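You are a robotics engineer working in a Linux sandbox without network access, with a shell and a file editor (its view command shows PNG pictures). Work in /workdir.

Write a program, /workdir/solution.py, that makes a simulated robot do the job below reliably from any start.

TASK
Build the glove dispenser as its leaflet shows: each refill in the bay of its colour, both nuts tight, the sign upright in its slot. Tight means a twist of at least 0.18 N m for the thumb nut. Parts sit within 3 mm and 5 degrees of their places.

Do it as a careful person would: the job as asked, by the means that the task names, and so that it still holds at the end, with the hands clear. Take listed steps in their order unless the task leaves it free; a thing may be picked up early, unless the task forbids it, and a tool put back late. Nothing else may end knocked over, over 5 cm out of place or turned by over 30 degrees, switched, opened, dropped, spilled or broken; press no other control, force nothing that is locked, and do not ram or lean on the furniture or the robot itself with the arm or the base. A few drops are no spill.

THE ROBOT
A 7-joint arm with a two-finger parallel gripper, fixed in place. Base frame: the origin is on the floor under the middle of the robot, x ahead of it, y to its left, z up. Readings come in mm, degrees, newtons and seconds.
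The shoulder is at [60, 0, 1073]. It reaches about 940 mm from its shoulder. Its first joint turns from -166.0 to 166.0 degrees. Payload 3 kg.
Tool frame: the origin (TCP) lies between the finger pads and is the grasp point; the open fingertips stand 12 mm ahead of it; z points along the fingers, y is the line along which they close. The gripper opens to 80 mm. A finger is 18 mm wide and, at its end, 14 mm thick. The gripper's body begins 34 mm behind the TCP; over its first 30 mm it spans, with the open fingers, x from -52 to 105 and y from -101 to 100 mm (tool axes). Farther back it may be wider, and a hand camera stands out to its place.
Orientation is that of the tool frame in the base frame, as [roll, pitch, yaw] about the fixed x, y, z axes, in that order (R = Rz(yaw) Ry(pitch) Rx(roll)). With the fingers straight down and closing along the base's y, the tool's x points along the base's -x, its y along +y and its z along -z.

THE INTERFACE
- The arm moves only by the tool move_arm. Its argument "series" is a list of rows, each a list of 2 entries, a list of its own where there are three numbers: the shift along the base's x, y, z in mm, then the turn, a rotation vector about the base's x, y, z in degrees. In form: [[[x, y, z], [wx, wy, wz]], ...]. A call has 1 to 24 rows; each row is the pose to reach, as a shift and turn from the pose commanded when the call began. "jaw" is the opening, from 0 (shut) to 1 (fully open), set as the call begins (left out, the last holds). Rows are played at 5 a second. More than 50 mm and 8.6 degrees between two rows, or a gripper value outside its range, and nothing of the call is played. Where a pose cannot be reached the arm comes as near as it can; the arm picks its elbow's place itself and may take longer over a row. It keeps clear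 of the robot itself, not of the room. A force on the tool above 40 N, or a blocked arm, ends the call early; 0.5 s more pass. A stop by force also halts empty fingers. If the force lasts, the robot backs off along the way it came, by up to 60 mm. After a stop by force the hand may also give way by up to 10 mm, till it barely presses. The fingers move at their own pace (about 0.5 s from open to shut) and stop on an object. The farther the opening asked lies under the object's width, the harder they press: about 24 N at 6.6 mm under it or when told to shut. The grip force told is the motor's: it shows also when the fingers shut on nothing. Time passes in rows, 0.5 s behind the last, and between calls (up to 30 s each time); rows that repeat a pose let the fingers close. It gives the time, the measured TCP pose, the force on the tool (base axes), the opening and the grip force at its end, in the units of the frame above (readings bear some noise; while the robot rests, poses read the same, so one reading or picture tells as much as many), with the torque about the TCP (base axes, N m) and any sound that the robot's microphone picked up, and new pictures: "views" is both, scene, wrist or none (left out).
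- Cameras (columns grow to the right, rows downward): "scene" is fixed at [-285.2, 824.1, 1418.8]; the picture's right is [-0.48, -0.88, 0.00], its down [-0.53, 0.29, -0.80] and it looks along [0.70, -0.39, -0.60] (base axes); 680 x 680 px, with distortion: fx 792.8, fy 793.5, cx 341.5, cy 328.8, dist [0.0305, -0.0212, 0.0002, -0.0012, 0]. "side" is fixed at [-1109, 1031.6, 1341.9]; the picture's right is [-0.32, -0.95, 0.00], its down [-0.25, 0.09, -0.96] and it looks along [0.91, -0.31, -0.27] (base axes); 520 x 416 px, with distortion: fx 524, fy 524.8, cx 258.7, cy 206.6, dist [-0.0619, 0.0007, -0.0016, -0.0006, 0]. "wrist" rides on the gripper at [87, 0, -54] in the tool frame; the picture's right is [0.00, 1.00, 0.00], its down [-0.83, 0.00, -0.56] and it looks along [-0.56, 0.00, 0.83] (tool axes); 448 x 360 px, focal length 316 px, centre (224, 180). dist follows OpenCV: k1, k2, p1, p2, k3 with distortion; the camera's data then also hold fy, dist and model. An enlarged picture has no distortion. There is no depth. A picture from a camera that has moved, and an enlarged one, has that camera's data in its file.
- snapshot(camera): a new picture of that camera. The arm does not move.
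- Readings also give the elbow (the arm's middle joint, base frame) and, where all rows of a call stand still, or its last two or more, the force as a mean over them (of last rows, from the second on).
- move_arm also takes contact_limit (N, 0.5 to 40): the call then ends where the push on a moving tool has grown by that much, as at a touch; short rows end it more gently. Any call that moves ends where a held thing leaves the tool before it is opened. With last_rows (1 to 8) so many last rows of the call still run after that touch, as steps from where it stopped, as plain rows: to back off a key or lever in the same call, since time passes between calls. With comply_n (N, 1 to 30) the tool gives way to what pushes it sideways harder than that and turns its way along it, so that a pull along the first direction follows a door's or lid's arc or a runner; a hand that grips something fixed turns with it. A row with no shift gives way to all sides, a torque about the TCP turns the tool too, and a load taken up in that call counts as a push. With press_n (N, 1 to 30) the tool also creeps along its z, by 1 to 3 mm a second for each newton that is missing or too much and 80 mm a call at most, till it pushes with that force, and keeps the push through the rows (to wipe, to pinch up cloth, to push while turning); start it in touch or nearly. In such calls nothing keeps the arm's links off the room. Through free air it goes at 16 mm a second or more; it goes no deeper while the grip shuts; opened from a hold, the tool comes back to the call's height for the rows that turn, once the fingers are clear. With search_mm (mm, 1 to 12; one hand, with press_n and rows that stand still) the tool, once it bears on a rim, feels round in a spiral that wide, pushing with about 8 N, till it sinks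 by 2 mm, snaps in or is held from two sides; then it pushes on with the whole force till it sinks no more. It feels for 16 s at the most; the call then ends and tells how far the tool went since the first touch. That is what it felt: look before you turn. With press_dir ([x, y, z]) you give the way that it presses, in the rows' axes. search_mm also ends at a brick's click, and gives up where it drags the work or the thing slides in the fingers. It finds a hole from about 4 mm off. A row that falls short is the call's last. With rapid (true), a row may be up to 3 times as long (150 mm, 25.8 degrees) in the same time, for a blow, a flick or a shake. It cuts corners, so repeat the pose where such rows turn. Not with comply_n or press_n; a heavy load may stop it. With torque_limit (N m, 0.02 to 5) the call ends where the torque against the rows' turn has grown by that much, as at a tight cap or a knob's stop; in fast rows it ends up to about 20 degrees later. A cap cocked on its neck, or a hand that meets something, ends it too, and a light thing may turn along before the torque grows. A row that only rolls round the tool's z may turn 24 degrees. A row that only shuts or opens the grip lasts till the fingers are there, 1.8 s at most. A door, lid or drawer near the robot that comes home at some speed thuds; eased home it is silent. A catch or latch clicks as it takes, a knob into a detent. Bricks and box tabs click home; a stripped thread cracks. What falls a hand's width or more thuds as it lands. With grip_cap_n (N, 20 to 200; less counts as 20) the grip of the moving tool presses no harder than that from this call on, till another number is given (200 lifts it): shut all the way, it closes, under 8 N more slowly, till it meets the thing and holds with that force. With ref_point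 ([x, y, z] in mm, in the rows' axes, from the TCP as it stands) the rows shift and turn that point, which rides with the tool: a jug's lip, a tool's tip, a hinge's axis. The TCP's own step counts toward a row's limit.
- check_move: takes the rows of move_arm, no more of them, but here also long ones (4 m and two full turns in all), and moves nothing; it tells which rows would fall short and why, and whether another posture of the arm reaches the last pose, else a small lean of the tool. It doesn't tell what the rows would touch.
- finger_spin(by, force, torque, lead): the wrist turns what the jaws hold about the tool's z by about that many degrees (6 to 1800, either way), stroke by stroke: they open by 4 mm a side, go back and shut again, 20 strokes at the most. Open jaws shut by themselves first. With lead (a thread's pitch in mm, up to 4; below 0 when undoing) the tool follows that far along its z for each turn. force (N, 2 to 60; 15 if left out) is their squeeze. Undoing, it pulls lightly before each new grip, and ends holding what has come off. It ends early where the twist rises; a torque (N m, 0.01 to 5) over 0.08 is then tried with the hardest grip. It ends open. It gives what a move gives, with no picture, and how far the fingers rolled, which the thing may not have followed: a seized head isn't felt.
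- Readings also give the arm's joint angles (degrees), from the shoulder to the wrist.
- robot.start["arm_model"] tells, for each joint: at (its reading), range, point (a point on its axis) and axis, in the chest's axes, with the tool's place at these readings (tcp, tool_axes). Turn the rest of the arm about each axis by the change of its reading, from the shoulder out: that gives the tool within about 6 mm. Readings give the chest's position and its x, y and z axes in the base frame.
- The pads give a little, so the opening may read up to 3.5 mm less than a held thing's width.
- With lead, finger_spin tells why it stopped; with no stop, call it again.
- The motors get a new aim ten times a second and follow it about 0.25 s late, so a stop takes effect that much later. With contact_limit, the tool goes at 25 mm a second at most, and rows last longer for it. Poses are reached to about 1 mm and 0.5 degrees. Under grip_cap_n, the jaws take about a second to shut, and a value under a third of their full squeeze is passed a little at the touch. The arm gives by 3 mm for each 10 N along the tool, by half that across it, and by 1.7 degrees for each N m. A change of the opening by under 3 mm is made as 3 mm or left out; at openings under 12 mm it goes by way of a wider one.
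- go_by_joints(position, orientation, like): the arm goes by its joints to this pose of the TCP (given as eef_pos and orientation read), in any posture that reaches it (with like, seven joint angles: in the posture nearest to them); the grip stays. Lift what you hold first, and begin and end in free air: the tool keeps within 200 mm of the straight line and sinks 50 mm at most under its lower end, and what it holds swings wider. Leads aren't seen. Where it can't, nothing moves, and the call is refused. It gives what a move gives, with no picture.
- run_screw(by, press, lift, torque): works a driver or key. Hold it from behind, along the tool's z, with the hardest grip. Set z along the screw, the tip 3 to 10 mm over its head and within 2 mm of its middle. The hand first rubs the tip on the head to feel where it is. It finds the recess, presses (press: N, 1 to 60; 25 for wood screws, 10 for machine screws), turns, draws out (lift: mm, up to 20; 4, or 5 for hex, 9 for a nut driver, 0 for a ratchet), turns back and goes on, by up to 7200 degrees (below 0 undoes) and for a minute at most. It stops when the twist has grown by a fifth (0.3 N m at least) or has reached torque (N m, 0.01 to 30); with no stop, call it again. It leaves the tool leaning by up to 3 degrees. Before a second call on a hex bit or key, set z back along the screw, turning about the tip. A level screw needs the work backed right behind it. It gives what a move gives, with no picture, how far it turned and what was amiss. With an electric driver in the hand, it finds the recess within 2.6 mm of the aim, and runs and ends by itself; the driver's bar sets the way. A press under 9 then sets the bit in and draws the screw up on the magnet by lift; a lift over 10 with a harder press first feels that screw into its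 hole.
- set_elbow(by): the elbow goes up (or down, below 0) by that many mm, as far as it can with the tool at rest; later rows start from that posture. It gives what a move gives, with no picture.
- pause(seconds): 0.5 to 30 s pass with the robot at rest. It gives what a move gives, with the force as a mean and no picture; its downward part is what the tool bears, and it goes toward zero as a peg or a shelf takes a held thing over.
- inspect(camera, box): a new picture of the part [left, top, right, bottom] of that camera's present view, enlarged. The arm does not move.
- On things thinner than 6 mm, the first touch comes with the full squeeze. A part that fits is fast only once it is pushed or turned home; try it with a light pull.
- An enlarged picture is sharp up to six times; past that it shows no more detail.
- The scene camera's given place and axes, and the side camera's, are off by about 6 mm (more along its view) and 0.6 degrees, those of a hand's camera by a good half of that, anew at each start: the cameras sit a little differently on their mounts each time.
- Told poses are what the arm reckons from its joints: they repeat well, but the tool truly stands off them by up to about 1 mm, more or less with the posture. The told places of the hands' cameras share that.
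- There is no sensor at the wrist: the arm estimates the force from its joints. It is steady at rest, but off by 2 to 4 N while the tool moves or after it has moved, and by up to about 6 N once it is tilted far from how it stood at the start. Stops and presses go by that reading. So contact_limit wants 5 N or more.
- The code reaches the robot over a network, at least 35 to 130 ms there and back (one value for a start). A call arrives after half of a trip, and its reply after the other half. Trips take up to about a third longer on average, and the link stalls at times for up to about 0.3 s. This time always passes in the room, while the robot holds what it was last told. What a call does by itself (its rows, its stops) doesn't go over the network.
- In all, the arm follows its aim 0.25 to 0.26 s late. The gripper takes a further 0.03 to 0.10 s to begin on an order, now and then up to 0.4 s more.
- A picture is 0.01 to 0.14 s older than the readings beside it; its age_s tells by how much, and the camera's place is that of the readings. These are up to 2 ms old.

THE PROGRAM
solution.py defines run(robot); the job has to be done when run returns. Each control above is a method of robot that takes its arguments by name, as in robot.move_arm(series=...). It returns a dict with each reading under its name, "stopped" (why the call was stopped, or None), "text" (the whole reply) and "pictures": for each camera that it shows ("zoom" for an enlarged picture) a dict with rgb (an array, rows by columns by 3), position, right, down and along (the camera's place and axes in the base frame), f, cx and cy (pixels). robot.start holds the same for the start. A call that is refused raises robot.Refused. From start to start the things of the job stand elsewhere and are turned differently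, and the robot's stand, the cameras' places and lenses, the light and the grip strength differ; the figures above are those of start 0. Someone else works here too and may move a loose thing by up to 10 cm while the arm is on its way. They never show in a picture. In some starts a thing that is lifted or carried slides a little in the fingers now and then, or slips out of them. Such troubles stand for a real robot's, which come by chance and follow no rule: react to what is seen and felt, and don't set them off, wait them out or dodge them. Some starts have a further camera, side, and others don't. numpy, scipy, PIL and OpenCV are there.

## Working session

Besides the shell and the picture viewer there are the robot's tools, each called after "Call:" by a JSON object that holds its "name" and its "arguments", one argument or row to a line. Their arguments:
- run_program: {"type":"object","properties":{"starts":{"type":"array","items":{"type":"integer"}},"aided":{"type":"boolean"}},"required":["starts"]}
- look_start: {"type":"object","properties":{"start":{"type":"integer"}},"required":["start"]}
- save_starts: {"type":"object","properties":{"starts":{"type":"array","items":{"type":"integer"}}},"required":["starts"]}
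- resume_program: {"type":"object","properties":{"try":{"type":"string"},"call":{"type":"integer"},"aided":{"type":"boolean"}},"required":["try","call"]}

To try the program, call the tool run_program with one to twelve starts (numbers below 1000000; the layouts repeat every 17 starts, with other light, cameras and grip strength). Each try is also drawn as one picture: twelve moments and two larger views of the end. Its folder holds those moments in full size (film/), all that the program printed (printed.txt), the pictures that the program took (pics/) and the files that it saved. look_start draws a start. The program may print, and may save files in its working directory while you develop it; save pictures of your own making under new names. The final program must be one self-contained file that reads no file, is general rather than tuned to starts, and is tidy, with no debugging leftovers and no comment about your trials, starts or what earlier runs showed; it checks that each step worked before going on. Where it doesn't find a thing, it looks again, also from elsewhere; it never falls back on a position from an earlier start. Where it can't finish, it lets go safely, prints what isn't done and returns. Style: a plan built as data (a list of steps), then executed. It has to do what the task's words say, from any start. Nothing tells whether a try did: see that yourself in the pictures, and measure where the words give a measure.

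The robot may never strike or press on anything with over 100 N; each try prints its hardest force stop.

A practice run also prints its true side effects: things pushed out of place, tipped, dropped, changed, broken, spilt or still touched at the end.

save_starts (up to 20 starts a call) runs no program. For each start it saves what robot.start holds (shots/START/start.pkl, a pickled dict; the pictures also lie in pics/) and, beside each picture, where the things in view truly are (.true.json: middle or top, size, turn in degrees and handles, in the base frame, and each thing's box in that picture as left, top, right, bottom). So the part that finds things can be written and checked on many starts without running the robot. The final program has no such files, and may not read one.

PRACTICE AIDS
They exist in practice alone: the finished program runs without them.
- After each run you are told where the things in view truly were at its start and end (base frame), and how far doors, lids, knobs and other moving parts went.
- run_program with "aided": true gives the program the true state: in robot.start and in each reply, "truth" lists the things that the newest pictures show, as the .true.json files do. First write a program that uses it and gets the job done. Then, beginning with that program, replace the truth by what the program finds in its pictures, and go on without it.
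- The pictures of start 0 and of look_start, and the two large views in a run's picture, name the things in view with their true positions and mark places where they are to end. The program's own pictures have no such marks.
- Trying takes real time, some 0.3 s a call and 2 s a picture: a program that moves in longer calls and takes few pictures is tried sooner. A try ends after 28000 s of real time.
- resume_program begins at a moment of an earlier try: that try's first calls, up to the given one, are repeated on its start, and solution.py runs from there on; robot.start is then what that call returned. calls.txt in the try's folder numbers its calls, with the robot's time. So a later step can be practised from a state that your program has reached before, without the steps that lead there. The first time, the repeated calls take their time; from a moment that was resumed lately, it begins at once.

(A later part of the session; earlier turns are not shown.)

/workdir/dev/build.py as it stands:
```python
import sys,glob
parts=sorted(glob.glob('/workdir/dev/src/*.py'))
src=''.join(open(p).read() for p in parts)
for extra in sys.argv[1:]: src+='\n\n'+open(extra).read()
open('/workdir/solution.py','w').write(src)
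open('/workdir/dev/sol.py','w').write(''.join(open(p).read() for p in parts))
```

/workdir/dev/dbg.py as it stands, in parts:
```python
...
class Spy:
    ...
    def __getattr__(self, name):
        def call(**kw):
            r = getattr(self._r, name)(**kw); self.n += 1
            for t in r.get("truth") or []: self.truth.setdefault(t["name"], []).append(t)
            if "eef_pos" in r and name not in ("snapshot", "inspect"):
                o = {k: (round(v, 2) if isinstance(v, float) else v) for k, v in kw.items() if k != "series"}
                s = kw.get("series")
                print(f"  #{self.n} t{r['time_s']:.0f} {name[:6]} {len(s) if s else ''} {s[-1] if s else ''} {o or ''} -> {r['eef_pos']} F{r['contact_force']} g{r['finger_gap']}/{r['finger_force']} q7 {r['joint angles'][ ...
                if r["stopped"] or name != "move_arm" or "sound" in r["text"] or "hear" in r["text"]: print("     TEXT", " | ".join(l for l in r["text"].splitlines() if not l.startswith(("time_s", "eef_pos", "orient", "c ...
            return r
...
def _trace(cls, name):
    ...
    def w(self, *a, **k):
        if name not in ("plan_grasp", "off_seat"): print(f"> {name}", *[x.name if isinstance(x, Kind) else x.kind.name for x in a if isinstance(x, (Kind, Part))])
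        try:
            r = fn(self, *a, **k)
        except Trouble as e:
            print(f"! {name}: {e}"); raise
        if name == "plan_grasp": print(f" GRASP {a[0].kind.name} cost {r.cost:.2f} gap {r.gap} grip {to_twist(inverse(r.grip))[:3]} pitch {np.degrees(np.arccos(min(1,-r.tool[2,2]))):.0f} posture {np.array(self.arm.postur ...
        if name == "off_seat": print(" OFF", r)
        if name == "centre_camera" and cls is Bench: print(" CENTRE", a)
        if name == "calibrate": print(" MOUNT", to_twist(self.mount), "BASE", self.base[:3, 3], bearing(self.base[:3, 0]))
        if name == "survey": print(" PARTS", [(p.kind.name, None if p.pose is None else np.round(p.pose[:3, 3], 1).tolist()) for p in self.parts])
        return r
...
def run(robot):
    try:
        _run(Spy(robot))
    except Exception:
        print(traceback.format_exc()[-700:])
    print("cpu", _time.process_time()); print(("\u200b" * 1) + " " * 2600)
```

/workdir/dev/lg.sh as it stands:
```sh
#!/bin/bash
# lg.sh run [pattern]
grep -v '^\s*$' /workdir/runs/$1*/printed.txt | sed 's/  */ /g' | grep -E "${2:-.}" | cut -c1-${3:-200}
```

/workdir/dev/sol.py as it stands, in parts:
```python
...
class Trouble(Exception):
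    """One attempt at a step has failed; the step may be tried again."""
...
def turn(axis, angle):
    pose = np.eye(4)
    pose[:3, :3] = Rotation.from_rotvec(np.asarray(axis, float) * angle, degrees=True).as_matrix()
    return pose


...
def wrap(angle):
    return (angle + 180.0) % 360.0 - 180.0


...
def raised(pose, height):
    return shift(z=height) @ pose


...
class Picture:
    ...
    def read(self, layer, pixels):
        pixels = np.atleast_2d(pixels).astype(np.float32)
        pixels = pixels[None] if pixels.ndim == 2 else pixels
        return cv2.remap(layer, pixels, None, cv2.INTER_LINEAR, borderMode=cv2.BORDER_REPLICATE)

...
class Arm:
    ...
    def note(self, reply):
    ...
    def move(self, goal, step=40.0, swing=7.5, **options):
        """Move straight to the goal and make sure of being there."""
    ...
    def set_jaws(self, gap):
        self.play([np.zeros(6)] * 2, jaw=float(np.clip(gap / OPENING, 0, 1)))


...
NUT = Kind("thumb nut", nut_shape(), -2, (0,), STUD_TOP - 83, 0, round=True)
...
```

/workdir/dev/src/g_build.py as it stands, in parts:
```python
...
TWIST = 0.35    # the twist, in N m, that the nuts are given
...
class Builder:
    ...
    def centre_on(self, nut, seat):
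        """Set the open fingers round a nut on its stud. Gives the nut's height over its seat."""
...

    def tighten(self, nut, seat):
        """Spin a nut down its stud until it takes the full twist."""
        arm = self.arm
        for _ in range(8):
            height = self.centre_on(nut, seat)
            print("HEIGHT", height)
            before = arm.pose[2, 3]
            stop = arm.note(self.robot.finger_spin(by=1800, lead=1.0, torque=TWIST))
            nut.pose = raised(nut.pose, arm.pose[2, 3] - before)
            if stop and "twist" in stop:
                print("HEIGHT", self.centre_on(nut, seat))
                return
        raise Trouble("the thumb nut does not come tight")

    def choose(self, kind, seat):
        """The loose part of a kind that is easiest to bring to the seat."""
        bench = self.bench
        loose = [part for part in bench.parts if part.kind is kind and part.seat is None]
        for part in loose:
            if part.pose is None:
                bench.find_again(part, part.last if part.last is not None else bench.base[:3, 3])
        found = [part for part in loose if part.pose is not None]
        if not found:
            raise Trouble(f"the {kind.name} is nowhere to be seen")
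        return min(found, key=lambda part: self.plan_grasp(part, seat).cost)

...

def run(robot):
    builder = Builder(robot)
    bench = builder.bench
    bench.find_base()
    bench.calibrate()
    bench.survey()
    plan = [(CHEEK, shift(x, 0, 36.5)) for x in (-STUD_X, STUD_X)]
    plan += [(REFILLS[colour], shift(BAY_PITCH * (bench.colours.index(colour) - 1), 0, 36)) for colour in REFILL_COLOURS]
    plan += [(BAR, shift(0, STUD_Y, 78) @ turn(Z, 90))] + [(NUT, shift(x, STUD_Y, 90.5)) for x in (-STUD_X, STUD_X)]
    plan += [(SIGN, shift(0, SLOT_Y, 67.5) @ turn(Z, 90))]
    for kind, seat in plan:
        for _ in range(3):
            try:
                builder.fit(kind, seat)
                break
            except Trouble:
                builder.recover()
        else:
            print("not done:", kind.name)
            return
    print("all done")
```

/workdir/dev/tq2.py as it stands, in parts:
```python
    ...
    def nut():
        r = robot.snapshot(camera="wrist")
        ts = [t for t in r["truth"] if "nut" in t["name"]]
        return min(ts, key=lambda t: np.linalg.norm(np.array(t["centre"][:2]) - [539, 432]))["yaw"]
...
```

```bash
cd /workdir; cat runs/020_start0/printed.txt | cut -c1-400
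```

```text
loose -146.0
0.05 turned -4.1 nut -151.0 stopped in row 3: the torque grew by the amount asked; the commanded pose is now the measured one -0.06 -0.05 24.6
0.1 turned -6.0 nut -157.0 stopped in row 3: the torque grew by the amount asked; the commanded pose is now the measured one -0.09 -0.13 24.6
0.14 turned -23.8 nut 179.0 stopped in row 8: the torque grew by the amount asked; the commanded pose is now the measured one 0.01 -0.09 24.8
0.18 turned -96.0 nut 82.0 None -0.05 -0.07 24.6
0.22 turned -4.8 nut 78.0 stopped in row 3: the torque grew by the amount asked; the commanded pose is now the measured one -0.08 -0.2 24.6
0.26 turned -42.8 nut 36.0 stopped in row 12: the torque grew by the amount asked; the commanded pose is now the measured one 0.02 -0.16 25.1
0.3 turned -34.5 nut 0.0 stopped in row 10: the torque grew by the amount asked; the commanded pose is now the measured one -0.09 -0.08 25.1
0.35 turned -95.9 nut -21.0 None -0.01 -0.07 25.1
0.4 turned -10.7 nut -21.0 stopped in row 4: the torque grew by the amount asked; the commanded pose is now the measured one -0.29 -0.23 24.6
0.5 turned -18.4 nut -21.0 stopped in row 7: the torque grew by the amount asked; the commanded pose is now the measured one -0.23 -0.29 24.8
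steps 0 0.118 [0.04, 0.16, -0.07, 0.32, 0.15, 0.03, -0.04, -0.06, 0.02, 0.03, 0.14, 0.11, 0.16, 0.09, 0.05, 0.25, 0.12, 0.1, 0.09, 0.09, 0.07, 0.25, 0.45, 0.29] [25.4, 25.1, 24.6, 24.8, 25.1, 25.4, 25.4, 25.1, 24.6, 24.6, 25.1, 25.4, 25.4, 25.1, 24.8, 24.8, 25.1, 25.4, 25.4, 25.1, 24.8, 24.6, 25.1, 25.4] -24.0
steps 1 -0.061 [-0.05, -0.1, -0.01, -0.08, 0.15, -0.01, 0.14, -0.12, -0.12, -0.16, -0.19, -0.14, -0.12, 0.01, -0.05, -0.11, -0.01, -0.08, -0.08, -0.03, -0.2, -0.06, 0.08, -0.12] [38.1, 38.1, 38.1, 38.1, 38.1, 38.1, 38.1, 38.1, 38.1, 38.1, 38.1, 38.1, 38.1, 38.1, 38.1, 38.1, 38.1, 38.1, 38.1, 38.1, 38.1, 38.1, 38.1, 38.1] -24.0
```

```bash
cd /workdir; ls runs/020_start0; grep -v "move_arm$\|snapshot$" runs/020_start0/calls.txt | tail -5; sed -n '400,420p' runs/020_start0/calls.txt | tr '\n' ';'; ls runs/020_start0/pics | tail -30 | tr '\n' ' '
```

```text
calls.txt
film
film.png
pics
printed.txt
solution.py
392 605.5 s inspect
394 666.8 s finger_spin
396 666.9 s inspect
398 736.9 s finger_spin
400 737.0 s inspect
400 737.0 s inspect;401 737.9 s move_arm;402 739.0 s move_arm;403 741.8 s move_arm;404 743.1 s move_arm;405 746.7 s move_arm;406 748.1 s move_arm;407 750.0 s move_arm;408 750.0 s snapshot;409 751.2 s move_arm;410 752.3 s move_arm;411 753.7 s move_arm;412 754.7 s move_arm;413 754.7 s snapshot;414 756.0 s move_arm;415 756.8 s move_arm;416 758.1 s move_arm;417 759.2 s move_arm;418 759.3 s snapshot;419 760.8 s move_arm;420 761.6 s move_arm;455_wrist.json 455_wrist.png 460_wrist.json 460_wrist.png 465_wrist.json 465_wrist.png 470_wrist.json 470_wrist.png 476_wrist.json 476_wrist.png 481_wrist.json 481_wrist.png 486_wrist.json 486_wrist.png 491_wrist.json 491_wrist.png 496_wrist.json 496_wrist.png 501_wrist.json 501_wrist.png 507_wrist.json 507_wrist.png 535_wrist.json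 535_wrist.png 564_wrist.json 564_wrist.png 
```

View /workdir/runs/020_start0/film.png

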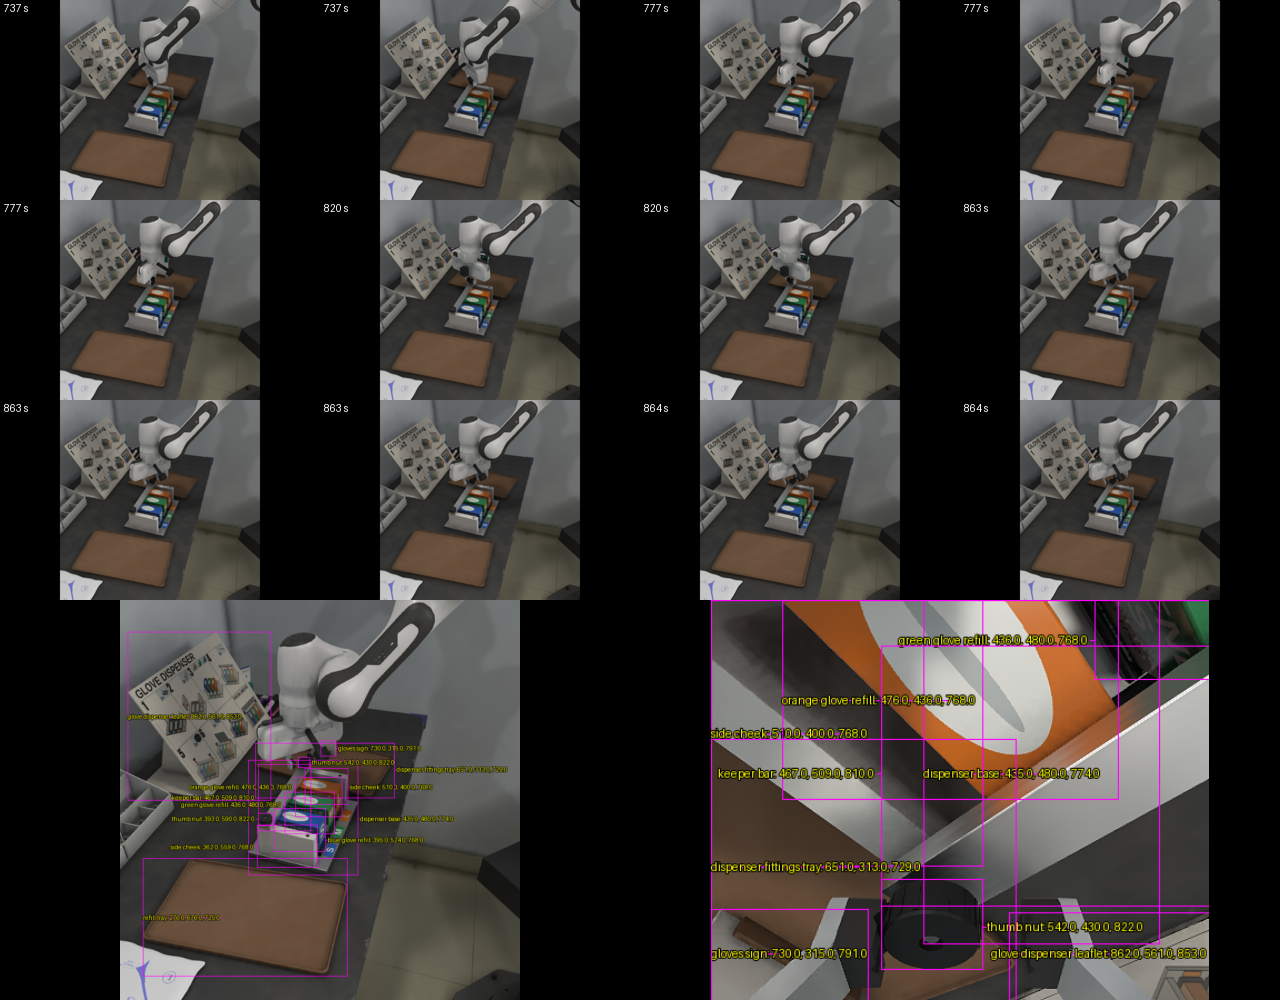

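```bash
cd /workdir; python - <<'E'
p='dev/src/g_build.py'; s=open(p).read()
a=s.index('    def tighten(self'); b=s.index('    def choose(')
s=s[:a]+'''    def stands_fast(self):
        """Turn a nut on with the hardest grip. Once it stands fast, its facets ripple through the pads."""
        arm = self.arm
        arm.move(arm.pose @ turn(Z, -np.clip(arm.joints[6] - arm.roll_range[1] + 125, 0, 125)))
        arm.set_jaws(0)
        gaps = []
        for angle in (60, 8, 8, 8, 8):
            arm.move(arm.pose @ turn(Z, angle), swing=8.2)
            gaps.append(arm.gap)
        arm.set_jaws(2 * NUT.shape.half[0] + 12)
        return np.ptp(gaps) > 0.45

    def tighten(self, nut, seat):
        """Spin a nut down its stud until it takes the full twist."""
        arm, risen = self.arm, None
        for _ in range(8):
            height = self.centre_on(nut, seat)
            if height < (1.5 if risen else 0.2) and self.stands_fast():
                return
            before = arm.pose[2, 3]
            risen = arm.note(self.robot.finger_spin(by=float(np.clip(height + 0.8, 0.5, 5) * 360), lead=1.0, torque=TWIST))
            nut.pose = raised(nut.pose, arm.pose[2, 3] - before)
        raise Trouble("the thumb nut does not come tight")

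'''+s[b:]
open(p,'w').write(s)
p='dev/dbg.py'; s=open(p).read()
s=s.replace('''            for t in r.get("truth") or []: self.truth.setdefault(t["name"], []).append(t)
''','''            for t in r.get("truth") or []:
                if "centre" not in t: continue
                old = self.truth.setdefault(t["name"], [])
                if not any(np.linalg.norm(np.subtract(t["centre"], o["centre"])) < 3 and abs(wrap(t["yaw"] - o["yaw"])) < 3 and abs(t["tilt"] - o["tilt"]) < 3 for o in old):
                    old.append(t); print("   TRUE", t["name"], t["centre"], t["yaw"], t["tilt"])
''')
s=s.replace('''        if name == "off_seat": print(" OFF", r)
''','''        if name == "off_seat": print(" OFF", r)
        if name in ("centre_on", "stands_fast"): print(" HEIGHT", name, r)
''')
s=s.replace('''    print("cpu", _time.process_time())''','''    print("cpu", _time.process_time(), "wall", _time.strftime("%H:%M:%S"))''').replace('''def run(robot):
    try:''','''def run(robot):
    print("wall", _time.strftime("%H:%M:%S"))
    try:''')
open(p,'w').write(s)
E
python dev/build.py dev/dbg.py; python -c "import solution"
```

```text
(no output)
```

Call:
{"name": "run_program", "arguments": {
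  "starts": [1,2,3],
  "aided": true
}}

```text
start 1: the program ran to its end; ended at 15 s after 10 calls; force stops 0; side effects: none; picture: runs/021_start1/film.png
truly, at the start (base frame, mm): dispenser base middle [266.0, 627.0, 774.0], turned 45.0 degrees; side cheek middle [-45.0, 710.0, 760.0], turned -47.0 degrees; side cheek middle [9.0, 651.0, 760.0], turned -47.0 degrees; blue glove refill middle [52.0, 834.0, 760.0], turned -47.0 degrees; green glove refill middle [97.0, 786.0, 760.0], turned -47.0 degrees; orange glove refill middle [141.0, 737.0, 760.0], turned -47.0 degrees; keeper bar middle [423.0, 500.0, 729.0], turned 39.0 degrees; gloves sign middle [532.0, 469.0, 791.0], turned 39.0 degrees; thumb nut middle [432.0, 394.0, 731.0], turned -51.0 degrees; thumb nut middle [386.0, 356.0, 731.0], turned -51.0 degrees; refill tray middle [39.0, 733.0, 725.0], turned -47.0 degrees
truly, at the end (base frame, mm): dispenser base middle [266.0, 627.0, 774.0], turned 45.0 degrees; side cheek middle [-45.0, 710.0, 760.0], turned -47.0 degrees; side cheek middle [9.0, 651.0, 760.0], turned -47.0 degrees; blue glove refill middle [52.0, 834.0, 760.0], turned -47.0 degrees; green glove refill middle [97.0, 786.0, 760.0], turned -47.0 degrees; orange glove refill middle [141.0, 737.0, 760.0], turned -47.0 degrees; keeper bar middle [423.0, 500.0, 729.0], turned 39.0 degrees; gloves sign middle [532.0, 469.0, 791.0], turned 39.0 degrees; thumb nut middle [432.0, 394.0, 731.0], turned -51.0 degrees; thumb nut middle [386.0, 356.0, 731.0], turned -51.0 degrees; dispenser fittings tray middle [453.0, 463.0, 729.0], turned -51.0 degrees; refill tray middle [39.0, 733.0, 725.0], turned -47.0 degrees; glove dispenser leaflet middle [619.0, 701.0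, 853.0], turned -45.0 degrees; desk organiser middle [370.0, 995.0, 776.0], turned -45.0 degrees; upper organiser drawer middle [304.0, 1054.0, 789.0], slid to 0.0 (shut 0.0, open 145.0)
truly, parts that move: upper organiser drawer slides from 0 (shut) to 145 (open) mm: 0 at the start, 0 to 0 on the way, 0 at the end

start 2: the program ran to its end; ended at 32 s after 21 calls; force stops 0; side effects: none; picture: runs/021_start2/film.png
truly, at the start (base frame, mm): dispenser base middle [422.0, 446.0, 774.0], turned -46.0 degrees; side cheek middle [206.0, 652.0, 760.0], turned -46.0 degrees; side cheek middle [261.0, 594.0, 760.0], turned -46.0 degrees; blue glove refill middle [300.0, 779.0, 760.0], turned -46.0 degrees; green glove refill middle [346.0, 732.0, 760.0], turned -46.0 degrees; orange glove refill middle [391.0, 685.0, 760.0], turned -46.0 degrees; keeper bar middle [624.0, 339.0, 729.0], turned 54.0 degrees; gloves sign middle [737.0, 338.0, 791.0], turned 54.0 degrees; thumb nut middle [660.0, 239.0, 731.0], turned -36.0 degrees; thumb nut middle [625.0, 191.0, 731.0], turned -36.0 degrees
truly, at the end (base frame, mm): dispenser base middle [422.0, 446.0, 774.0], turned -46.0 degrees; side cheek middle [206.0, 652.0, 760.0], turned -46.0 degrees; side cheek middle [261.0, 594.0, 760.0], turned -46.0 degrees; blue glove refill middle [300.0, 779.0, 760.0], turned -46.0 degrees; green glove refill middle [346.0, 732.0, 760.0], turned -46.0 degrees; orange glove refill middle [391.0, 685.0, 760.0], turned -46.0 degrees; keeper bar middle [624.0, 339.0, 729.0], turned 54.0 degrees; gloves sign middle [737.0, 338.0, 791.0], turned 54.0 degrees; thumb nut middle [660.0, 239.0, 731.0], turned -36.0 degrees; thumb nut middle [625.0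, 191.0, 731.0], turned -36.0 degrees; dispenser fittings tray middle [663.0, 311.0, 729.0], turned -36.0 degrees; loose stack of plastic gloves middle [871.0, 168.0, 723.0], its own corners [[784.0, 175.0, 722.0], [875.0, 79.0, 723.0], [967.0, 185.0, 723.0], [861.0, 263.0, 722.0]], 100% lying open

start 3: the program ran to its end; ended at 3 s after 2 calls; force stops 0; side effects: none; picture: runs/021_start3/film.png
truly, at the start (base frame, mm): dispenser base middle [435.0, 538.0, 774.0], turned 65.0 degrees; side cheek middle [122.0, 624.0, 760.0], turned -43.0 degrees; side cheek middle [180.0, 569.0, 760.0], turned -43.0 degrees; blue glove refill middle [210.0, 755.0, 760.0], turned -43.0 degrees; green glove refill middle [258.0, 710.0, 760.0], turned -43.0 degrees; orange glove refill middle [306.0, 664.0, 760.0], turned -43.0 degrees; keeper bar middle [599.0, 355.0, 729.0], turned 39.0 degrees; gloves sign middle [708.0, 325.0, 791.0], turned 39.0 degrees; thumb nut middle [608.0, 249.0, 731.0], turned -51.0 degrees; thumb nut middle [562.0, 211.0, 731.0], turned -51.0 degrees
truly, at the end (base frame, mm): dispenser base middle [435.0, 538.0, 774.0], turned 65.0 degrees; side cheek middle [122.0, 624.0, 760.0], turned -43.0 degrees; side cheek middle [180.0, 569.0, 760.0], turned -43.0 degrees; blue glove refill middle [210.0, 755.0, 760.0], turned -43.0 degrees; green glove refill middle [258.0, 710.0, 760.0], turned -43.0 degrees; orange glove refill middle [306.0, 664.0, 760.0], turned -43.0 degrees; keeper bar middle [599.0, 355.0, 729.0], turned 39.0 degrees; gloves sign middle [708.0, 325.0, 791.0], turned 39.0 degrees; thumb nut middle [608.0, 249.0, 731.0], turned -51.0 degrees; thumb nut middle [562.0, 211.0, 731.0], turned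 -51.0 degrees; refill tray middle [205.0, 653.0, 725.0], turned -43.0 degrees; desk organiser middle [547.0, 890.0, 776.0], turned -45.0 degrees; upper organiser drawer middle [481.0, 948.0, 789.0], slid to 0.0 (shut 0.0, open 145.0); lower organiser drawer middle [481.0, 948.0, 739.0], slid to 0.0 (shut 0.0, open 145.0); glove dispenser leaflet middle [788.0, 605.0, 853.0], turned -45.0 degrees; dispenser fittings tray middle [629.0, 318.0, 729.0], turned -51.0 degrees
truly, parts that move: upper organiser drawer slides from 0 (shut) to 145 (open) mm: 0 at the start, 0 to 0 on the way, 0 at the end; lower organiser drawer slides from 0 (shut) to 145 (open) mm: 0 at the start, 0 to 0 on the way, 0 at the end
```

```bash
cd /workdir; for r in runs/02[1-3]*; do echo $r; grep -a "wall\|^!\|done" $r/printed.txt | cut -c1-200; done
```

```text
runs/021_start1
wall 08:29:06
cpu 2.691047626 wall 08:29:21
runs/021_start2
wall 08:29:05
cpu 8.536161255 wall 08:29:39
runs/021_start3
wall 08:29:07
cpu 0.883376828 wall 08:29:10
```

```bash
cd /workdir; for s in 1 2 3; do echo == $s; dev/lg.sh 021_start$s . 260 | grep -v TRUE | tail -24; done
```

```text
== 1
wall 08:29:06
> find_base
> calibrate
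 #2 t3 move_a 7 [[208.9, 113.3, -83.5], [0.5, 4.2, -13.3]] {'jaw': 1.0} -> [195.7, 640.2, 944.1] F[-0.5, 0.0, 1.8] g80.0/0.0 q7 85.5 ez 1321 
 #4 t6 move_a 12 [[30.8, -134.0, -31.4], [8.6, -15.2, 84.2]] {'jaw': 1.0} -> [226.1, 505.5, 912.8] F[-0.7, -1.2, 0.8] g80.0/0.1 q7 1.4 ez 1375 
 #6 t8 move_a 5 [[39.7, 124.5, 40.8], [-34.2, 11.5, 0.2]] {'jaw': 1.0} -> [265.0, 630.7, 954.1] F[-1.5, -0.3, -0.2] g80.0/0.1 q7 0.8 ez 1240 
 #8 t12 move_a 11 [[51.7, -31.6, -7.9], [16.4, 6.5, 79.7]] {'jaw': 1.0} -> [316.7, 598.5, 945.5] F[-3.7, 0.1, 0.2] g80.0/0.0 q7 -74.3 ez 1320 
 + 172)), jaw=1.0)
 ~~~~~~~~~~~^^^^^^^^^^^^^^^^^^^^^^^^^^^^^^^^^^^^^^^^^^^^^^^^^^^^^^^^^^^^^
 File "solution.py", line 843, in travel
 arm.move(goal, **options)
 ~~~~~~~~^^^^^^^^^^^^^^^^^
 File "solution.py", line 704, in move
 stop = self.play([difference(origin, pose) for pose in stretch], **options)
 File "solution.py", line 697, in play
 return self.note(self.robot.move_arm(series=series, **options))
 ~~~~~~~~~~~~~~~~~~~^^^^^^^^^^^^^^^^^^^^^^^^^^
 File "solution.py", line 1314, in call
 ~^^^^^^^
KeyError: 'yaw'
cpu 2.691047626 wall 08:29:21
​ 
== 2
 #4 t7 move_a 12 [[-19.2, -146.0, -14.6], [2.7, -17.4, 83.4]] {'jaw': 1.0} -> [344.8, 346.9, 914.1] F[0.6, 2.3, 0.6] g80.0/0.2 q7 -7.2 ez 1393 
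 #6 t9 move_a 5 [[79.9, 104.1, 40.8], [-28.4, 22.5, 0.6]] {'jaw': 1.0} -> [425.5, 451.0, 955.3] F[1.6, 1.6, 0.1] g80.0/0.0 q7 10.6 ez 1306 
 #8 t12 move_a 11 [[35.4, -47.1, -11.0], [17.9, 0.7, 79.7]] {'jaw': 1.0} -> [460.6, 404.1, 944.3] F[1.9, 2.9, 0.2] g80.0/0.0 q7 -65.1 ez 1354 
 #10 t16 move_a 12 [[-14.6, 59.3, 6.6], [-1.1, -7.9, 84.8]] {'jaw': 1.0} -> [445.2, 464.2, 950.7] F[0.7, 0.7, 1.2] g80.0/0.0 q7 -134.5 ez 1341 
 MOUNT [-2.02 -2.57 -0.32 0.15 -0.04 -0.35] BASE [423.47 444.66 731.37] -45.3153014026783
> survey
 #15 t20 move_a 18 [[-321.2, 76.3, 108.9], [1.0, 0.9, -133.0]] {'jaw': 1.0} -> [124.1, 539.5, 1059.9] F[2.5, 1.5, 0.2] g80.0/0.1 q7 8.9 ez 1369 
 #17 t25 move_a 8 [[279.4, -117.4, -0.3], [0.1, 0.5, -32.1]] {'jaw': 1.0} -> [404.1, 422.0, 1059.5] F[-0.1, 0.7, -0.3] g80.0/0.1 q7 4.6 ez 1371 
 #19 t29 move_a 8 [[172.0, -249.5, 0.1], [-0.4, -0.3, -32.4]] {'jaw': 1.0} -> [575.6, 173.1, 1059.4] F[0.9, 1.5, -0.9] g80.0/0.1 q7 2.6 ez 1373 
 + 172)), jaw=1.0)
 ~~~~~~~~~~~^^^^^^^^^^^^^^^^^^^^^^^^^^^^^^^^^^^^^^^^^^^^^^^^^^^^^^^^^^^^^
 File "solution.py", line 843, in travel
 arm.move(goal, **options)
 ~~~~~~~~^^^^^^^^^^^^^^^^^
 File "solution.py", line 704, in move
 stop = self.play([difference(origin, pose) for pose in stretch], **options)
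 File "solution.py", line 697, in play
 return self.note(self.robot.move_arm(series=series, **options))
 ~~~~~~~~~~~~~~~~~~~^^^^^^^^^^^^^^^^^^^^^^^^^^
 File "solution.py", line 1314, in call
 ~^^^^^^^
KeyError: 'yaw'
cpu 8.536161255 wall 08:29:39
​ 
== 3
wall 08:29:07
> find_base
> calibrate
 + 172)), jaw=1.0)
 ~~~~~~~~~~~^^^^^^^^^^^^^^^^^^^^^^^^^^^^^^^^^^^^^^^^^^^^^^^^^^^^^^^^^^^^^
 File "solution.py", line 843, in travel
 arm.move(goal, **options)
 ~~~~~~~~^^^^^^^^^^^^^^^^^
 File "solution.py", line 704, in move
 stop = self.play([difference(origin, pose) for pose in stretch], **options)
 File "solution.py", line 697, in play
 return self.note(self.robot.move_arm(series=series, **options))
 ~~~~~~~~~~~~~~~~~~~^^^^^^^^^^^^^^^^^^^^^^^^^^
 File "solution.py", line 1314, in call
 ~^^^^^^^
KeyError: 'yaw'
cpu 0.883376828 wall 08:29:10
​ 
```

```bash
cd /workdir; sed -i 's/if "centre" not in t: continue/if not all(k in t for k in ("centre", "yaw", "tilt")): continue/' dev/dbg.py; python dev/build.py dev/dbg.py; python -c "import solution"
```

```text
(no output)
```

Call:
{"name": "run_program", "arguments": {
  "starts": [1,2,3,4,5,6,7,8],
  "aided": true
}}

```text
start 1: the program ran to its end; ended at 856 s after 407 calls; force stops 0; side effects: none; picture: runs/022_start1/film.png
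truly, at the start (base frame, mm): dispenser base middle [266.0, 627.0, 774.0], turned 45.0 degrees; side cheek middle [-45.0, 710.0, 760.0], turned -47.0 degrees; side cheek middle [9.0, 651.0, 760.0], turned -47.0 degrees; blue glove refill middle [52.0, 834.0, 760.0], turned -47.0 degrees; green glove refill middle [97.0, 786.0, 760.0], turned -47.0 degrees; orange glove refill middle [141.0, 737.0, 760.0], turned -47.0 degrees; keeper bar middle [423.0, 500.0, 729.0], turned 39.0 degrees; gloves sign middle [532.0, 469.0, 791.0], turned 39.0 degrees; thumb nut middle [432.0, 394.0, 731.0], turned -51.0 degrees; thumb nut middle [386.0, 356.0, 731.0], turned -51.0 degrees; refill tray middle [39.0, 733.0, 725.0], turned -47.0 degrees
truly, at the end (base frame, mm): dispenser base middle [261.0, 630.0, 774.0], turned 40.0 degrees; side cheek middle [344.0, 700.0, 768.0], turned 40.0 degrees; side cheek middle [178.0, 559.0, 768.0], turned 40.0 degrees; blue glove refill middle [215.0, 590.0, 768.0], turned 41.0 degrees; green glove refill middle [260.0, 630.0, 768.0], turned 40.0 degrees; orange glove refill middle [306.0, 669.0, 768.0], turned 40.0 degrees; keeper bar middle [232.0, 663.0, 810.0], turned -140.0 degrees; gloves sign middle [532.0, 469.0, 791.0], turned 39.0 degrees; thumb nut middle [432.0, 394.0, 731.0], turned -51.0 degrees; thumb nut middle [149.0, 593.0, 822.0], turned 125.0 degrees; glove dispenser leaflet middle [619.0, 701.0, 853.0], turned -45.0 degrees; dispenser fittings tray middle [453.0, 463.0, 729.0], turned -51.0 degrees
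truly, parts that move: upper organiser drawer slides from 0 (shut) to 145 (open) mm: 0 at the start, 0 to 0 on the way, 0 at the end; lower organiser drawer slides from 0 (shut) to 145 (open) mm: 0 at the start, 0 to 0 on the way, 0 at the end

start 2: the program ran to its end; ended at 219 s after 133 calls; force stops 0; side effects: disp cheek0 is still touched; picture: runs/022_start2/film.png
truly, at the start (base frame, mm): dispenser base middle [422.0, 446.0, 774.0], turned -46.0 degrees; side cheek middle [206.0, 652.0, 760.0], turned -46.0 degrees; side cheek middle [261.0, 594.0, 760.0], turned -46.0 degrees; blue glove refill middle [300.0, 779.0, 760.0], turned -46.0 degrees; green glove refill middle [346.0, 732.0, 760.0], turned -46.0 degrees; orange glove refill middle [391.0, 685.0, 760.0], turned -46.0 degrees; keeper bar middle [624.0, 339.0, 729.0], turned 54.0 degrees; gloves sign middle [737.0, 338.0, 791.0], turned 54.0 degrees; thumb nut middle [660.0, 239.0, 731.0], turned -36.0 degrees; thumb nut middle [625.0, 191.0, 731.0], turned -36.0 degrees
truly, at the end (base frame, mm): dispenser base middle [421.0, 435.0, 774.0], turned -51.0 degrees; side cheek middle [497.0, 365.0, 927.0], turned -45.0 degrees; side cheek middle [351.0, 519.0, 768.0], turned 129.0 degrees; blue glove refill middle [300.0, 779.0, 760.0], turned -46.0 degrees; green glove refill middle [346.0, 732.0, 760.0], turned -46.0 degrees; orange glove refill middle [392.0, 685.0, 760.0], turned -46.0 degrees; keeper bar middle [624.0, 339.0, 729.0], turned 54.0 degrees; gloves sign middle [737.0, 338.0, 791.0], turned 54.0 degrees; thumb nut middle [660.0, 239.0, 731.0], turned -36.0 degrees; thumb nut middle [625.0, 191.0, 731.0], turned -36.0 degrees; dispenser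 fittings tray middle [663.0, 311.0, 729.0], turned -36.0 degrees; glove dispenser leaflet middle [823.0, 569.0, 853.0], turned -45.0 degrees; refill tray middle [290.0, 678.0, 725.0], turned -46.0 degrees
truly, parts that move: upper organiser drawer slides from 0 (shut) to 145 (open) mm: 0 at the start, 0 to 0 on the way, 0 at the end; lower organiser drawer slides from 0 (shut) to 145 (open) mm: 0 at the start, 0 to 0 on the way, 0 at the end

start 3: the program ran to its end; ended at 695 s after 368 calls; force stops 0; side effects: disp nut1 is still touched; picture: runs/022_start3/film.png
truly, at the start (base frame, mm): dispenser base middle [435.0, 538.0, 774.0], turned 65.0 degrees; side cheek middle [122.0, 624.0, 760.0], turned -43.0 degrees; side cheek middle [180.0, 569.0, 760.0], turned -43.0 degrees; blue glove refill middle [210.0, 755.0, 760.0], turned -43.0 degrees; green glove refill middle [258.0, 710.0, 760.0], turned -43.0 degrees; orange glove refill middle [306.0, 664.0, 760.0], turned -43.0 degrees; keeper bar middle [599.0, 355.0, 729.0], turned 39.0 degrees; gloves sign middle [708.0, 325.0, 791.0], turned 39.0 degrees; thumb nut middle [608.0, 249.0, 731.0], turned -51.0 degrees; thumb nut middle [562.0, 211.0, 731.0], turned -51.0 degrees
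truly, at the end (base frame, mm): dispenser base middle [435.0, 535.0, 774.0], turned 66.0 degrees; side cheek middle [390.0, 436.0, 768.0], turned -115.0 degrees; side cheek middle [481.0, 635.0, 768.0], turned -115.0 degrees; blue glove refill middle [411.0, 481.0, 768.0], turned -114.0 degrees; green glove refill middle [436.0, 535.0, 768.0], turned 66.0 degrees; orange glove refill middle [461.0, 590.0, 768.0], turned 66.0 degrees; keeper bar middle [395.0, 553.0, 810.0], turned 65.0 degrees; gloves sign middle [708.0, 325.0, 791.0], turned 39.0 degrees; thumb nut middle [350.0, 454.0, 822.0], turned 79.0 degrees; thumb nut middle [467.0, 695.0, 905.0], turned 62.0 degrees; desk organiser middle [547.0, 890.0, 776.0], turned -45.0 degrees; upper organiser drawer middle [481.0, 948.0, 789.0], slid to 0.0 (shut 0.0, open 145.0); lower organiser drawer middle [481.0, 948.0, 739.0], slid to 0.0 (shut 0.0, open 145.0); refill tray middle [205.0, 653.0, 725.0], turned -43.0 degrees; glove dispenser leaflet middle [788.0, 605.0, 853.0], turned -45.0 degrees; packet of large gloves middle [154.0, 921.0, 723.0], its own corners [[140.0, 776.0, 721.0], [218.0, 861.0, 720.0], [93.0, 985.0, 720.0], [10.0, 907.0, 726.0]], 75% lying open
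truly, parts that move: upper organiser drawer slides from 0 (shut) to 145 (open) mm: 0 at the start, 0 to 0 on the way, 0 at the end; lower organiser drawer slides from 0 (shut) to 145 (open) mm: 0 at the start, 0 to 0 on the way, 0 at the end

start 4: the program ran to its end; ended at 843 s after 409 calls; force stops 0; side effects: disp nut1 is still touched; picture: runs/022_start4/film.png
truly, at the start (base frame, mm): dispenser base middle [468.0, 520.0, 774.0], turned -138.0 degrees; side cheek middle [150.0, 600.0, 760.0], turned -51.0 degrees; side cheek middle [200.0, 538.0, 760.0], turned -51.0 degrees; blue glove refill middle [256.0, 718.0, 760.0], turned -51.0 degrees; green glove refill middle [297.0, 666.0, 760.0], turned -51.0 degrees; orange glove refill middle [339.0, 614.0, 760.0], turned -51.0 degrees; keeper bar middle [611.0, 338.0, 729.0], turned 35.0 degrees; gloves sign middle [718.0, 300.0, 791.0], turned 35.0 degrees; thumb nut middle [613.0, 232.0, 731.0], turned -55.0 degrees; thumb nut middle [564.0, 197.0, 731.0], turned -55.0 degrees; refill tray middle [236.0, 617.0, 725.0], turned -51.0 degrees
truly, at the end (base frame, mm): dispenser base middle [497.0, 578.0, 812.0], turned -131.0 degrees; side cheek middle [432.0, 503.0, 767.0], turned 50.0 degrees; side cheek middle [565.0, 656.0, 846.0], turned 49.0 degrees; blue glove refill middle [535.0, 621.0, 828.0], turned 49.0 degrees; green glove refill middle [498.0, 579.0, 806.0], turned 49.0 degrees; orange glove refill middle [462.0, 536.0, 784.0], turned 49.0 degrees; keeper bar middle [521.0, 540.0, 846.0], turned 49.0 degrees; gloves sign middle [718.0, 300.0, 791.0], turned 35.0 degrees; thumb nut middle [613.0, 232.0, 731.0], turned -55.0 degrees; thumb nut middle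 [585.0, 613.0, 897.0], turned 40.0 degrees; glove dispenser leaflet middle [820.0, 544.0, 853.0], turned -46.0 degrees; desk organiser middle [582.0, 854.0, 776.0], turned -45.0 degrees; upper organiser drawer middle [517.0, 913.0, 789.0], slid to 0.0 (shut 0.0, open 145.0); lower organiser drawer middle [517.0, 913.0, 739.0], slid to 0.0 (shut 0.0, open 145.0); dispenser fittings tray middle [639.0, 299.0, 729.0], turned -55.0 degrees; refill tray middle [236.0, 617.0, 725.0], turned -51.0 degrees
truly, parts that move: upper organiser drawer slides from 0 (shut) to 145 (open) mm: 0 at the start, 0 to 0 on the way, 0 at the end; lower organiser drawer slides from 0 (shut) to 145 (open) mm: 0 at the start, 0 to 0 on the way, 0 at the end

start 5: the program ran to its end; ended at 316 s after 245 calls; force stops 0; side effects: disp nut1 is still touched; picture: runs/022_start5/film.png
truly, at the start (base frame, mm): dispenser base middle [494.0, 514.0, 774.0], turned -124.0 degrees; side cheek middle [167.0, 625.0, 760.0], turned -46.0 degrees; side cheek middle [223.0, 567.0, 760.0], turned -46.0 degrees; blue glove refill middle [261.0, 752.0, 760.0], turned -46.0 degrees; green glove refill middle [307.0, 704.0, 760.0], turned -46.0 degrees; orange glove refill middle [353.0, 657.0, 760.0], turned -46.0 degrees; keeper bar middle [658.0, 348.0, 729.0], turned 39.0 degrees; gloves sign middle [767.0, 317.0, 791.0], turned 39.0 degrees; thumb nut middle [667.0, 242.0, 731.0], turned -51.0 degrees; thumb nut middle [620.0, 204.0, 731.0], turned -51.0 degrees; dispenser fittings tray middle [688.0, 311.0, 729.0], turned -51.0 degrees
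truly, at the end (base frame, mm): dispenser base middle [494.0, 514.0, 774.0], turned -124.0 degrees; side cheek middle [556.0, 603.0, 768.0], turned 55.0 degrees; side cheek middle [433.0, 424.0, 768.0], turned 56.0 degrees; blue glove refill middle [529.0, 564.0, 768.0], turned -124.0 degrees; green glove refill middle [495.0, 514.0, 768.0], turned -124.0 degrees; orange glove refill middle [460.0, 465.0, 768.0], turned 56.0 degrees; keeper bar middle [531.0, 490.0, 810.0], turned 56.0 degrees; gloves sign middle [767.0, 317.0, 791.0], turned 39.0 degrees; thumb nut middle [667.0, 242.0, 731.0], turned -51.0 degrees; thumb nut middle [614.0, 584.0, 907.0], turned 36.0 degrees; glove dispenser leaflet middle [859.0, 604.0, 853.0], turned -45.0 degrees; dispenser fittings tray middle [688.0, 311.0, 729.0], turned -51.0 degrees; desk organiser middle [618.0, 889.0, 776.0], turned -45.0 degrees; upper organiser drawer middle [552.0, 948.0, 789.0], slid to 0.0 (shut 0.0, open 145.0); lower organiser drawer middle [552.0, 948.0, 739.0], slid to 0.0 (shut 0.0, open 145.0); refill tray middle [251.0, 650.0, 725.0], turned -46.0 degrees
truly, parts that move: upper organiser drawer slides from 0 (shut) to 145 (open) mm: 0 at the start, 0 to 0 on the way, 0 at the end; lower organiser drawer slides from 0 (shut) to 145 (open) mm: 0 at the start, 0 to 0 on the way, 0 at the end

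start 6: the program ran to its end; ended at 1070 s after 561 calls; force stops 1, the hardest at 62 N; side effects: none; picture: runs/022_start6/film.png
truly, at the start (base frame, mm): dispenser base middle [469.0, 513.0, 774.0], turned -49.0 degrees; side cheek middle [178.0, 633.0, 760.0], turned -43.0 degrees; side cheek middle [236.0, 579.0, 760.0], turned -43.0 degrees; blue glove refill middle [265.0, 765.0, 760.0], turned -43.0 degrees; green glove refill middle [313.0, 720.0, 760.0], turned -43.0 degrees; orange glove refill middle [362.0, 675.0, 760.0], turned -43.0 degrees; keeper bar middle [635.0, 339.0, 729.0], turned 42.0 degrees; gloves sign middle [746.0, 313.0, 791.0], turned 42.0 degrees; thumb nut middle [649.0, 234.0, 731.0], turned -48.0 degrees; thumb nut middle [604.0, 194.0, 731.0], turned -48.0 degrees; dispenser fittings tray middle [667.0, 304.0, 729.0], turned -48.0 degrees
truly, at the end (base frame, mm): dispenser base middle [469.0, 512.0, 774.0], turned -50.0 degrees; side cheek middle [540.0, 429.0, 768.0], turned 131.0 degrees; side cheek middle [398.0, 595.0, 768.0], turned 130.0 degrees; blue glove refill middle [431.0, 558.0, 768.0], turned -50.0 degrees; green glove refill middle [469.0, 512.0, 768.0], turned -49.0 degrees; orange glove refill middle [508.0, 467.0, 768.0], turned -49.0 degrees; keeper bar middle [503.0, 540.0, 810.0], turned 130.0 degrees; gloves sign middle [523.0, 558.0, 800.0], turned 130.0 degrees; thumb nut middle [573.0, 457.0, 822.0], turned 18.0 degrees; thumb nut middle [432.0, 623.0, 822.0], turned 131.0 degrees; loose stack of plastic gloves middle [906.0, 203.0, 723.0], its own corners [[819.0, 210.0, 722.0], [911.0, 114.0, 723.0], [1003.0, 220.0, 723.0], [896.0, 298.0, 722.0]], 100% lying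 open
truly, parts that move: upper organiser drawer slides from 0 (shut) to 145 (open) mm: 0 at the start, 0 to 0 on the way, 0 at the end; lower organiser drawer slides from 0 (shut) to 145 (open) mm: 0 at the start, 0 to 0 on the way, 0 at the end

start 7: the program ran to its end; ended at 527 s after 319 calls; force stops 0; side effects: disp nut0 is still touched; picture: runs/022_start7/film.png
truly, at the start (base frame, mm): dispenser base middle [522.0, 491.0, 774.0], turned 40.0 degrees; side cheek middle [239.0, 629.0, 760.0], turned -44.0 degrees; side cheek middle [297.0, 573.0, 760.0], turned -44.0 degrees; blue glove refill middle [329.0, 759.0, 760.0], turned -44.0 degrees; green glove refill middle [376.0, 713.0, 760.0], turned -44.0 degrees; orange glove refill middle [424.0, 667.0, 760.0], turned -44.0 degrees; keeper bar middle [658.0, 315.0, 729.0], turned 59.0 degrees; gloves sign middle [771.0, 322.0, 791.0], turned 59.0 degrees; thumb nut middle [701.0, 218.0, 731.0], turned -31.0 degrees; thumb nut middle [670.0, 166.0, 731.0], turned -31.0 degrees; dispenser fittings tray middle [699.0, 290.0, 729.0], turned -31.0 degrees
truly, at the end (base frame, mm): dispenser base middle [520.0, 490.0, 774.0], turned 40.0 degrees; side cheek middle [603.0, 560.0, 768.0], turned 41.0 degrees; side cheek middle [438.0, 419.0, 768.0], turned 40.0 degrees; blue glove refill middle [476.0, 451.0, 768.0], turned 40.0 degrees; green glove refill middle [521.0, 490.0, 768.0], turned 40.0 degrees; orange glove refill middle [567.0, 528.0, 768.0], turned 40.0 degrees; keeper bar middle [492.0, 523.0, 810.0], turned 40.0 degrees; gloves sign middle [771.0, 322.0, 791.0], turned 59.0 degrees; thumb nut middle [557.0, 634.0, 902.0], turned 62.0 degrees;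 thumb nut middle [409.0, 453.0, 822.0], turned 88.0 degrees; desk organiser middle [653.0, 854.0, 776.0], turned -45.0 degrees; refill tray middle [322.0, 657.0, 725.0], turned -44.0 degrees; upper organiser drawer middle [587.0, 913.0, 789.0], slid to 0.0 (shut 0.0, open 145.0); lower organiser drawer middle [587.0, 913.0, 739.0], slid to 0.0 (shut 0.0, open 145.0); glove dispenser leaflet middle [892.0, 549.0, 853.0], turned -45.0 degrees; dispenser fittings tray middle [699.0, 290.0, 729.0], turned -31.0 degrees
truly, parts that move: upper organiser drawer slides from 0 (shut) to 145 (open) mm: 0 at the start, 0 to 0 on the way, 0 at the end; lower organiser drawer slides from 0 (shut) to 145 (open) mm: 0 at the start, 0 to 0 on the way, 0 at the end

start 8: the program ran to its end; ended at 323 s after 264 calls; force stops 0; side effects: none; picture: runs/022_start8/film.png
truly, at the start (base frame, mm): dispenser base middle [476.0, 438.0, 774.0], turned 29.0 degrees; side cheek middle [282.0, 650.0, 760.0], turned -47.0 degrees; side cheek middle [337.0, 591.0, 760.0], turned -47.0 degrees; blue glove refill middle [378.0, 776.0, 760.0], turned -47.0 degrees; green glove refill middle [423.0, 728.0, 760.0], turned -47.0 degrees; orange glove refill middle [468.0, 680.0, 760.0], turned -47.0 degrees; keeper bar middle [652.0, 264.0, 729.0], turned 41.0 degrees; gloves sign middle [762.0, 237.0, 791.0], turned 41.0 degrees; thumb nut middle [665.0, 158.0, 731.0], turned -49.0 degrees; thumb nut middle [620.0, 119.0, 731.0], turned -49.0 degrees; dispenser fittings tray middle [684.0, 228.0, 729.0], turned -49.0 degrees
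truly, at the end (base frame, mm): dispenser base middle [477.0, 436.0, 774.0], turned 29.0 degrees; side cheek middle [572.0, 489.0, 768.0], turned 30.0 degrees; side cheek middle [382.0, 383.0, 768.0], turned 29.0 degrees; blue glove refill middle [425.0, 406.0, 768.0], turned 29.0 degrees; green glove refill middle [478.0, 436.0, 768.0], turned 29.0 degrees; orange glove refill middle [529.0, 465.0, 768.0], turned 30.0 degrees; keeper bar middle [456.0, 474.0, 810.0], turned -151.0 degrees; gloves sign middle [762.0, 237.0, 791.0], turned 41.0 degrees; thumb nut middle [665.0, 158.0, 731.0], turned -49.0 degrees; thumb nut middle [620.0, 119.0, 731.0], turned -49.0 degrees; dispenser fittings tray middle [684.0, 228.0, 729.0], turned -49.0 degrees; loose stack of plastic gloves middle [942.0, 168.0, 723.0], its own corners [[854.0, 175.0, 722.0], [946.0, 79.0, 723.0], [1038.0, 185.0, 723.0], [931.0, 263.0, 722.0]], 100% lying open
truly, parts that move: upper organiser drawer slides from 0 (shut) to 145 (open) mm: 0 at the start, 0 to 0 on the way, 0 at the end; lower organiser drawer slides from 0 (shut) to 145 (open) mm: 0 at the start, 0 to 0 on the way, 0 at the end
```

```bash
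cd /workdir; for r in runs/022*; do echo $r; grep -a "wall\|^!\|done\|Error" $r/printed.txt | cut -c1-160; done
```

```text
runs/022_start1
wall 08:30:17
! tighten: the thumb nut does not come tight
! fit: the thumb nut does not come tight
! line_up: stopped in row 7: the held thing left the tool; the commanded pose is now the measured one
! fit: stopped in row 7: the held thing left the tool; the commanded pose is now the measured one
! plan_grasp: no room to take the thumb nut
! choose: no room to take the thumb nut
! fit: no room to take the thumb nut
not done: thumb nut
cpu 30.954996907 wall 08:47:46
runs/022_start2
wall 08:30:16
! insert: the cheek does not go into its place
! fit: the cheek does not go into its place
! line_up: the base is not where it was
! fit: the base is not where it was
! line_up: the base is not where it was
! fit: the base is not where it was
not done: cheek
cpu 22.472342209 wall 08:34:37
runs/022_start3
wall 08:30:17
! line_up: the arm fell short
! fit: the arm fell short
! line_up: the arm fell short
! fit: the arm fell short
! line_up: the arm fell short
! fit: the arm fell short
not done: thumb nut
cpu 25.265731567 wall 08:44:22
runs/022_start4
wall 08:30:38
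! insert: the cheek does not go into its place
! fit: the cheek does not go into its place
! tighten: the thumb nut does not come tight
! fit: the thumb nut does not come tight
! line_up: the base is not where it was
! fit: the base is not where it was
! line_up: the arm fell short
! fit: the arm fell short
not done: thumb nut
cpu 34.138096809 wall 08:48:57
runs/022_start5
wall 08:30:40
! line_up: the arm fell short
! fit: the arm fell short
! line_up: the arm fell short
! fit: the arm fell short
! line_up: the arm fell short
! fit: the arm fell short
not done: thumb nut
cpu 23.771464145 wall 08:35:45
runs/022_start6
wall 08:30:41
! check_seat: the sign does not sit in its place
! fit: the sign does not sit in its place
! survey: stopped in row 9: the force on the tool passed its limit at 62 N (the readings are from after the stop); the commanded pose is now the measured one
! find_again: stopped in row 9: the force on the tool passed its limit at 62 N (the readings are from after the stop); the commanded pose is now the measured on
! choose: stopped in row 9: the force on the tool passed its limit at 62 N (the readings are from after the stop); the commanded pose is now the measured one
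! fit: stopped in row 9: the force on the tool passed its limit at 62 N (the readings are from after the stop); the commanded pose is now the measured one
! choose: the sign is nowhere to be seen
! fit: the sign is nowhere to be seen
not done: sign
cpu 60.866502039 wall 08:50:44
runs/022_start7
wall 08:30:42
! line_up: the arm fell short
! fit: the arm fell short
! line_up: the arm fell short
! fit: the arm fell short
! line_up: the arm fell short
! fit: the arm fell short
not done: thumb nut
cpu 33.295958681 wall 08:40:59
runs/022_start8
wall 08:30:17
! take: the thumb nut is not where it was
! fit: the thumb nut is not where it was
! take: the thumb nut is not where it was
! fit: the thumb nut is not where it was
! take: the thumb nut is not where it was
! fit: the thumb nut is not where it was
not done: thumb nut
cpu 29.486629281 wall 08:35:40
```

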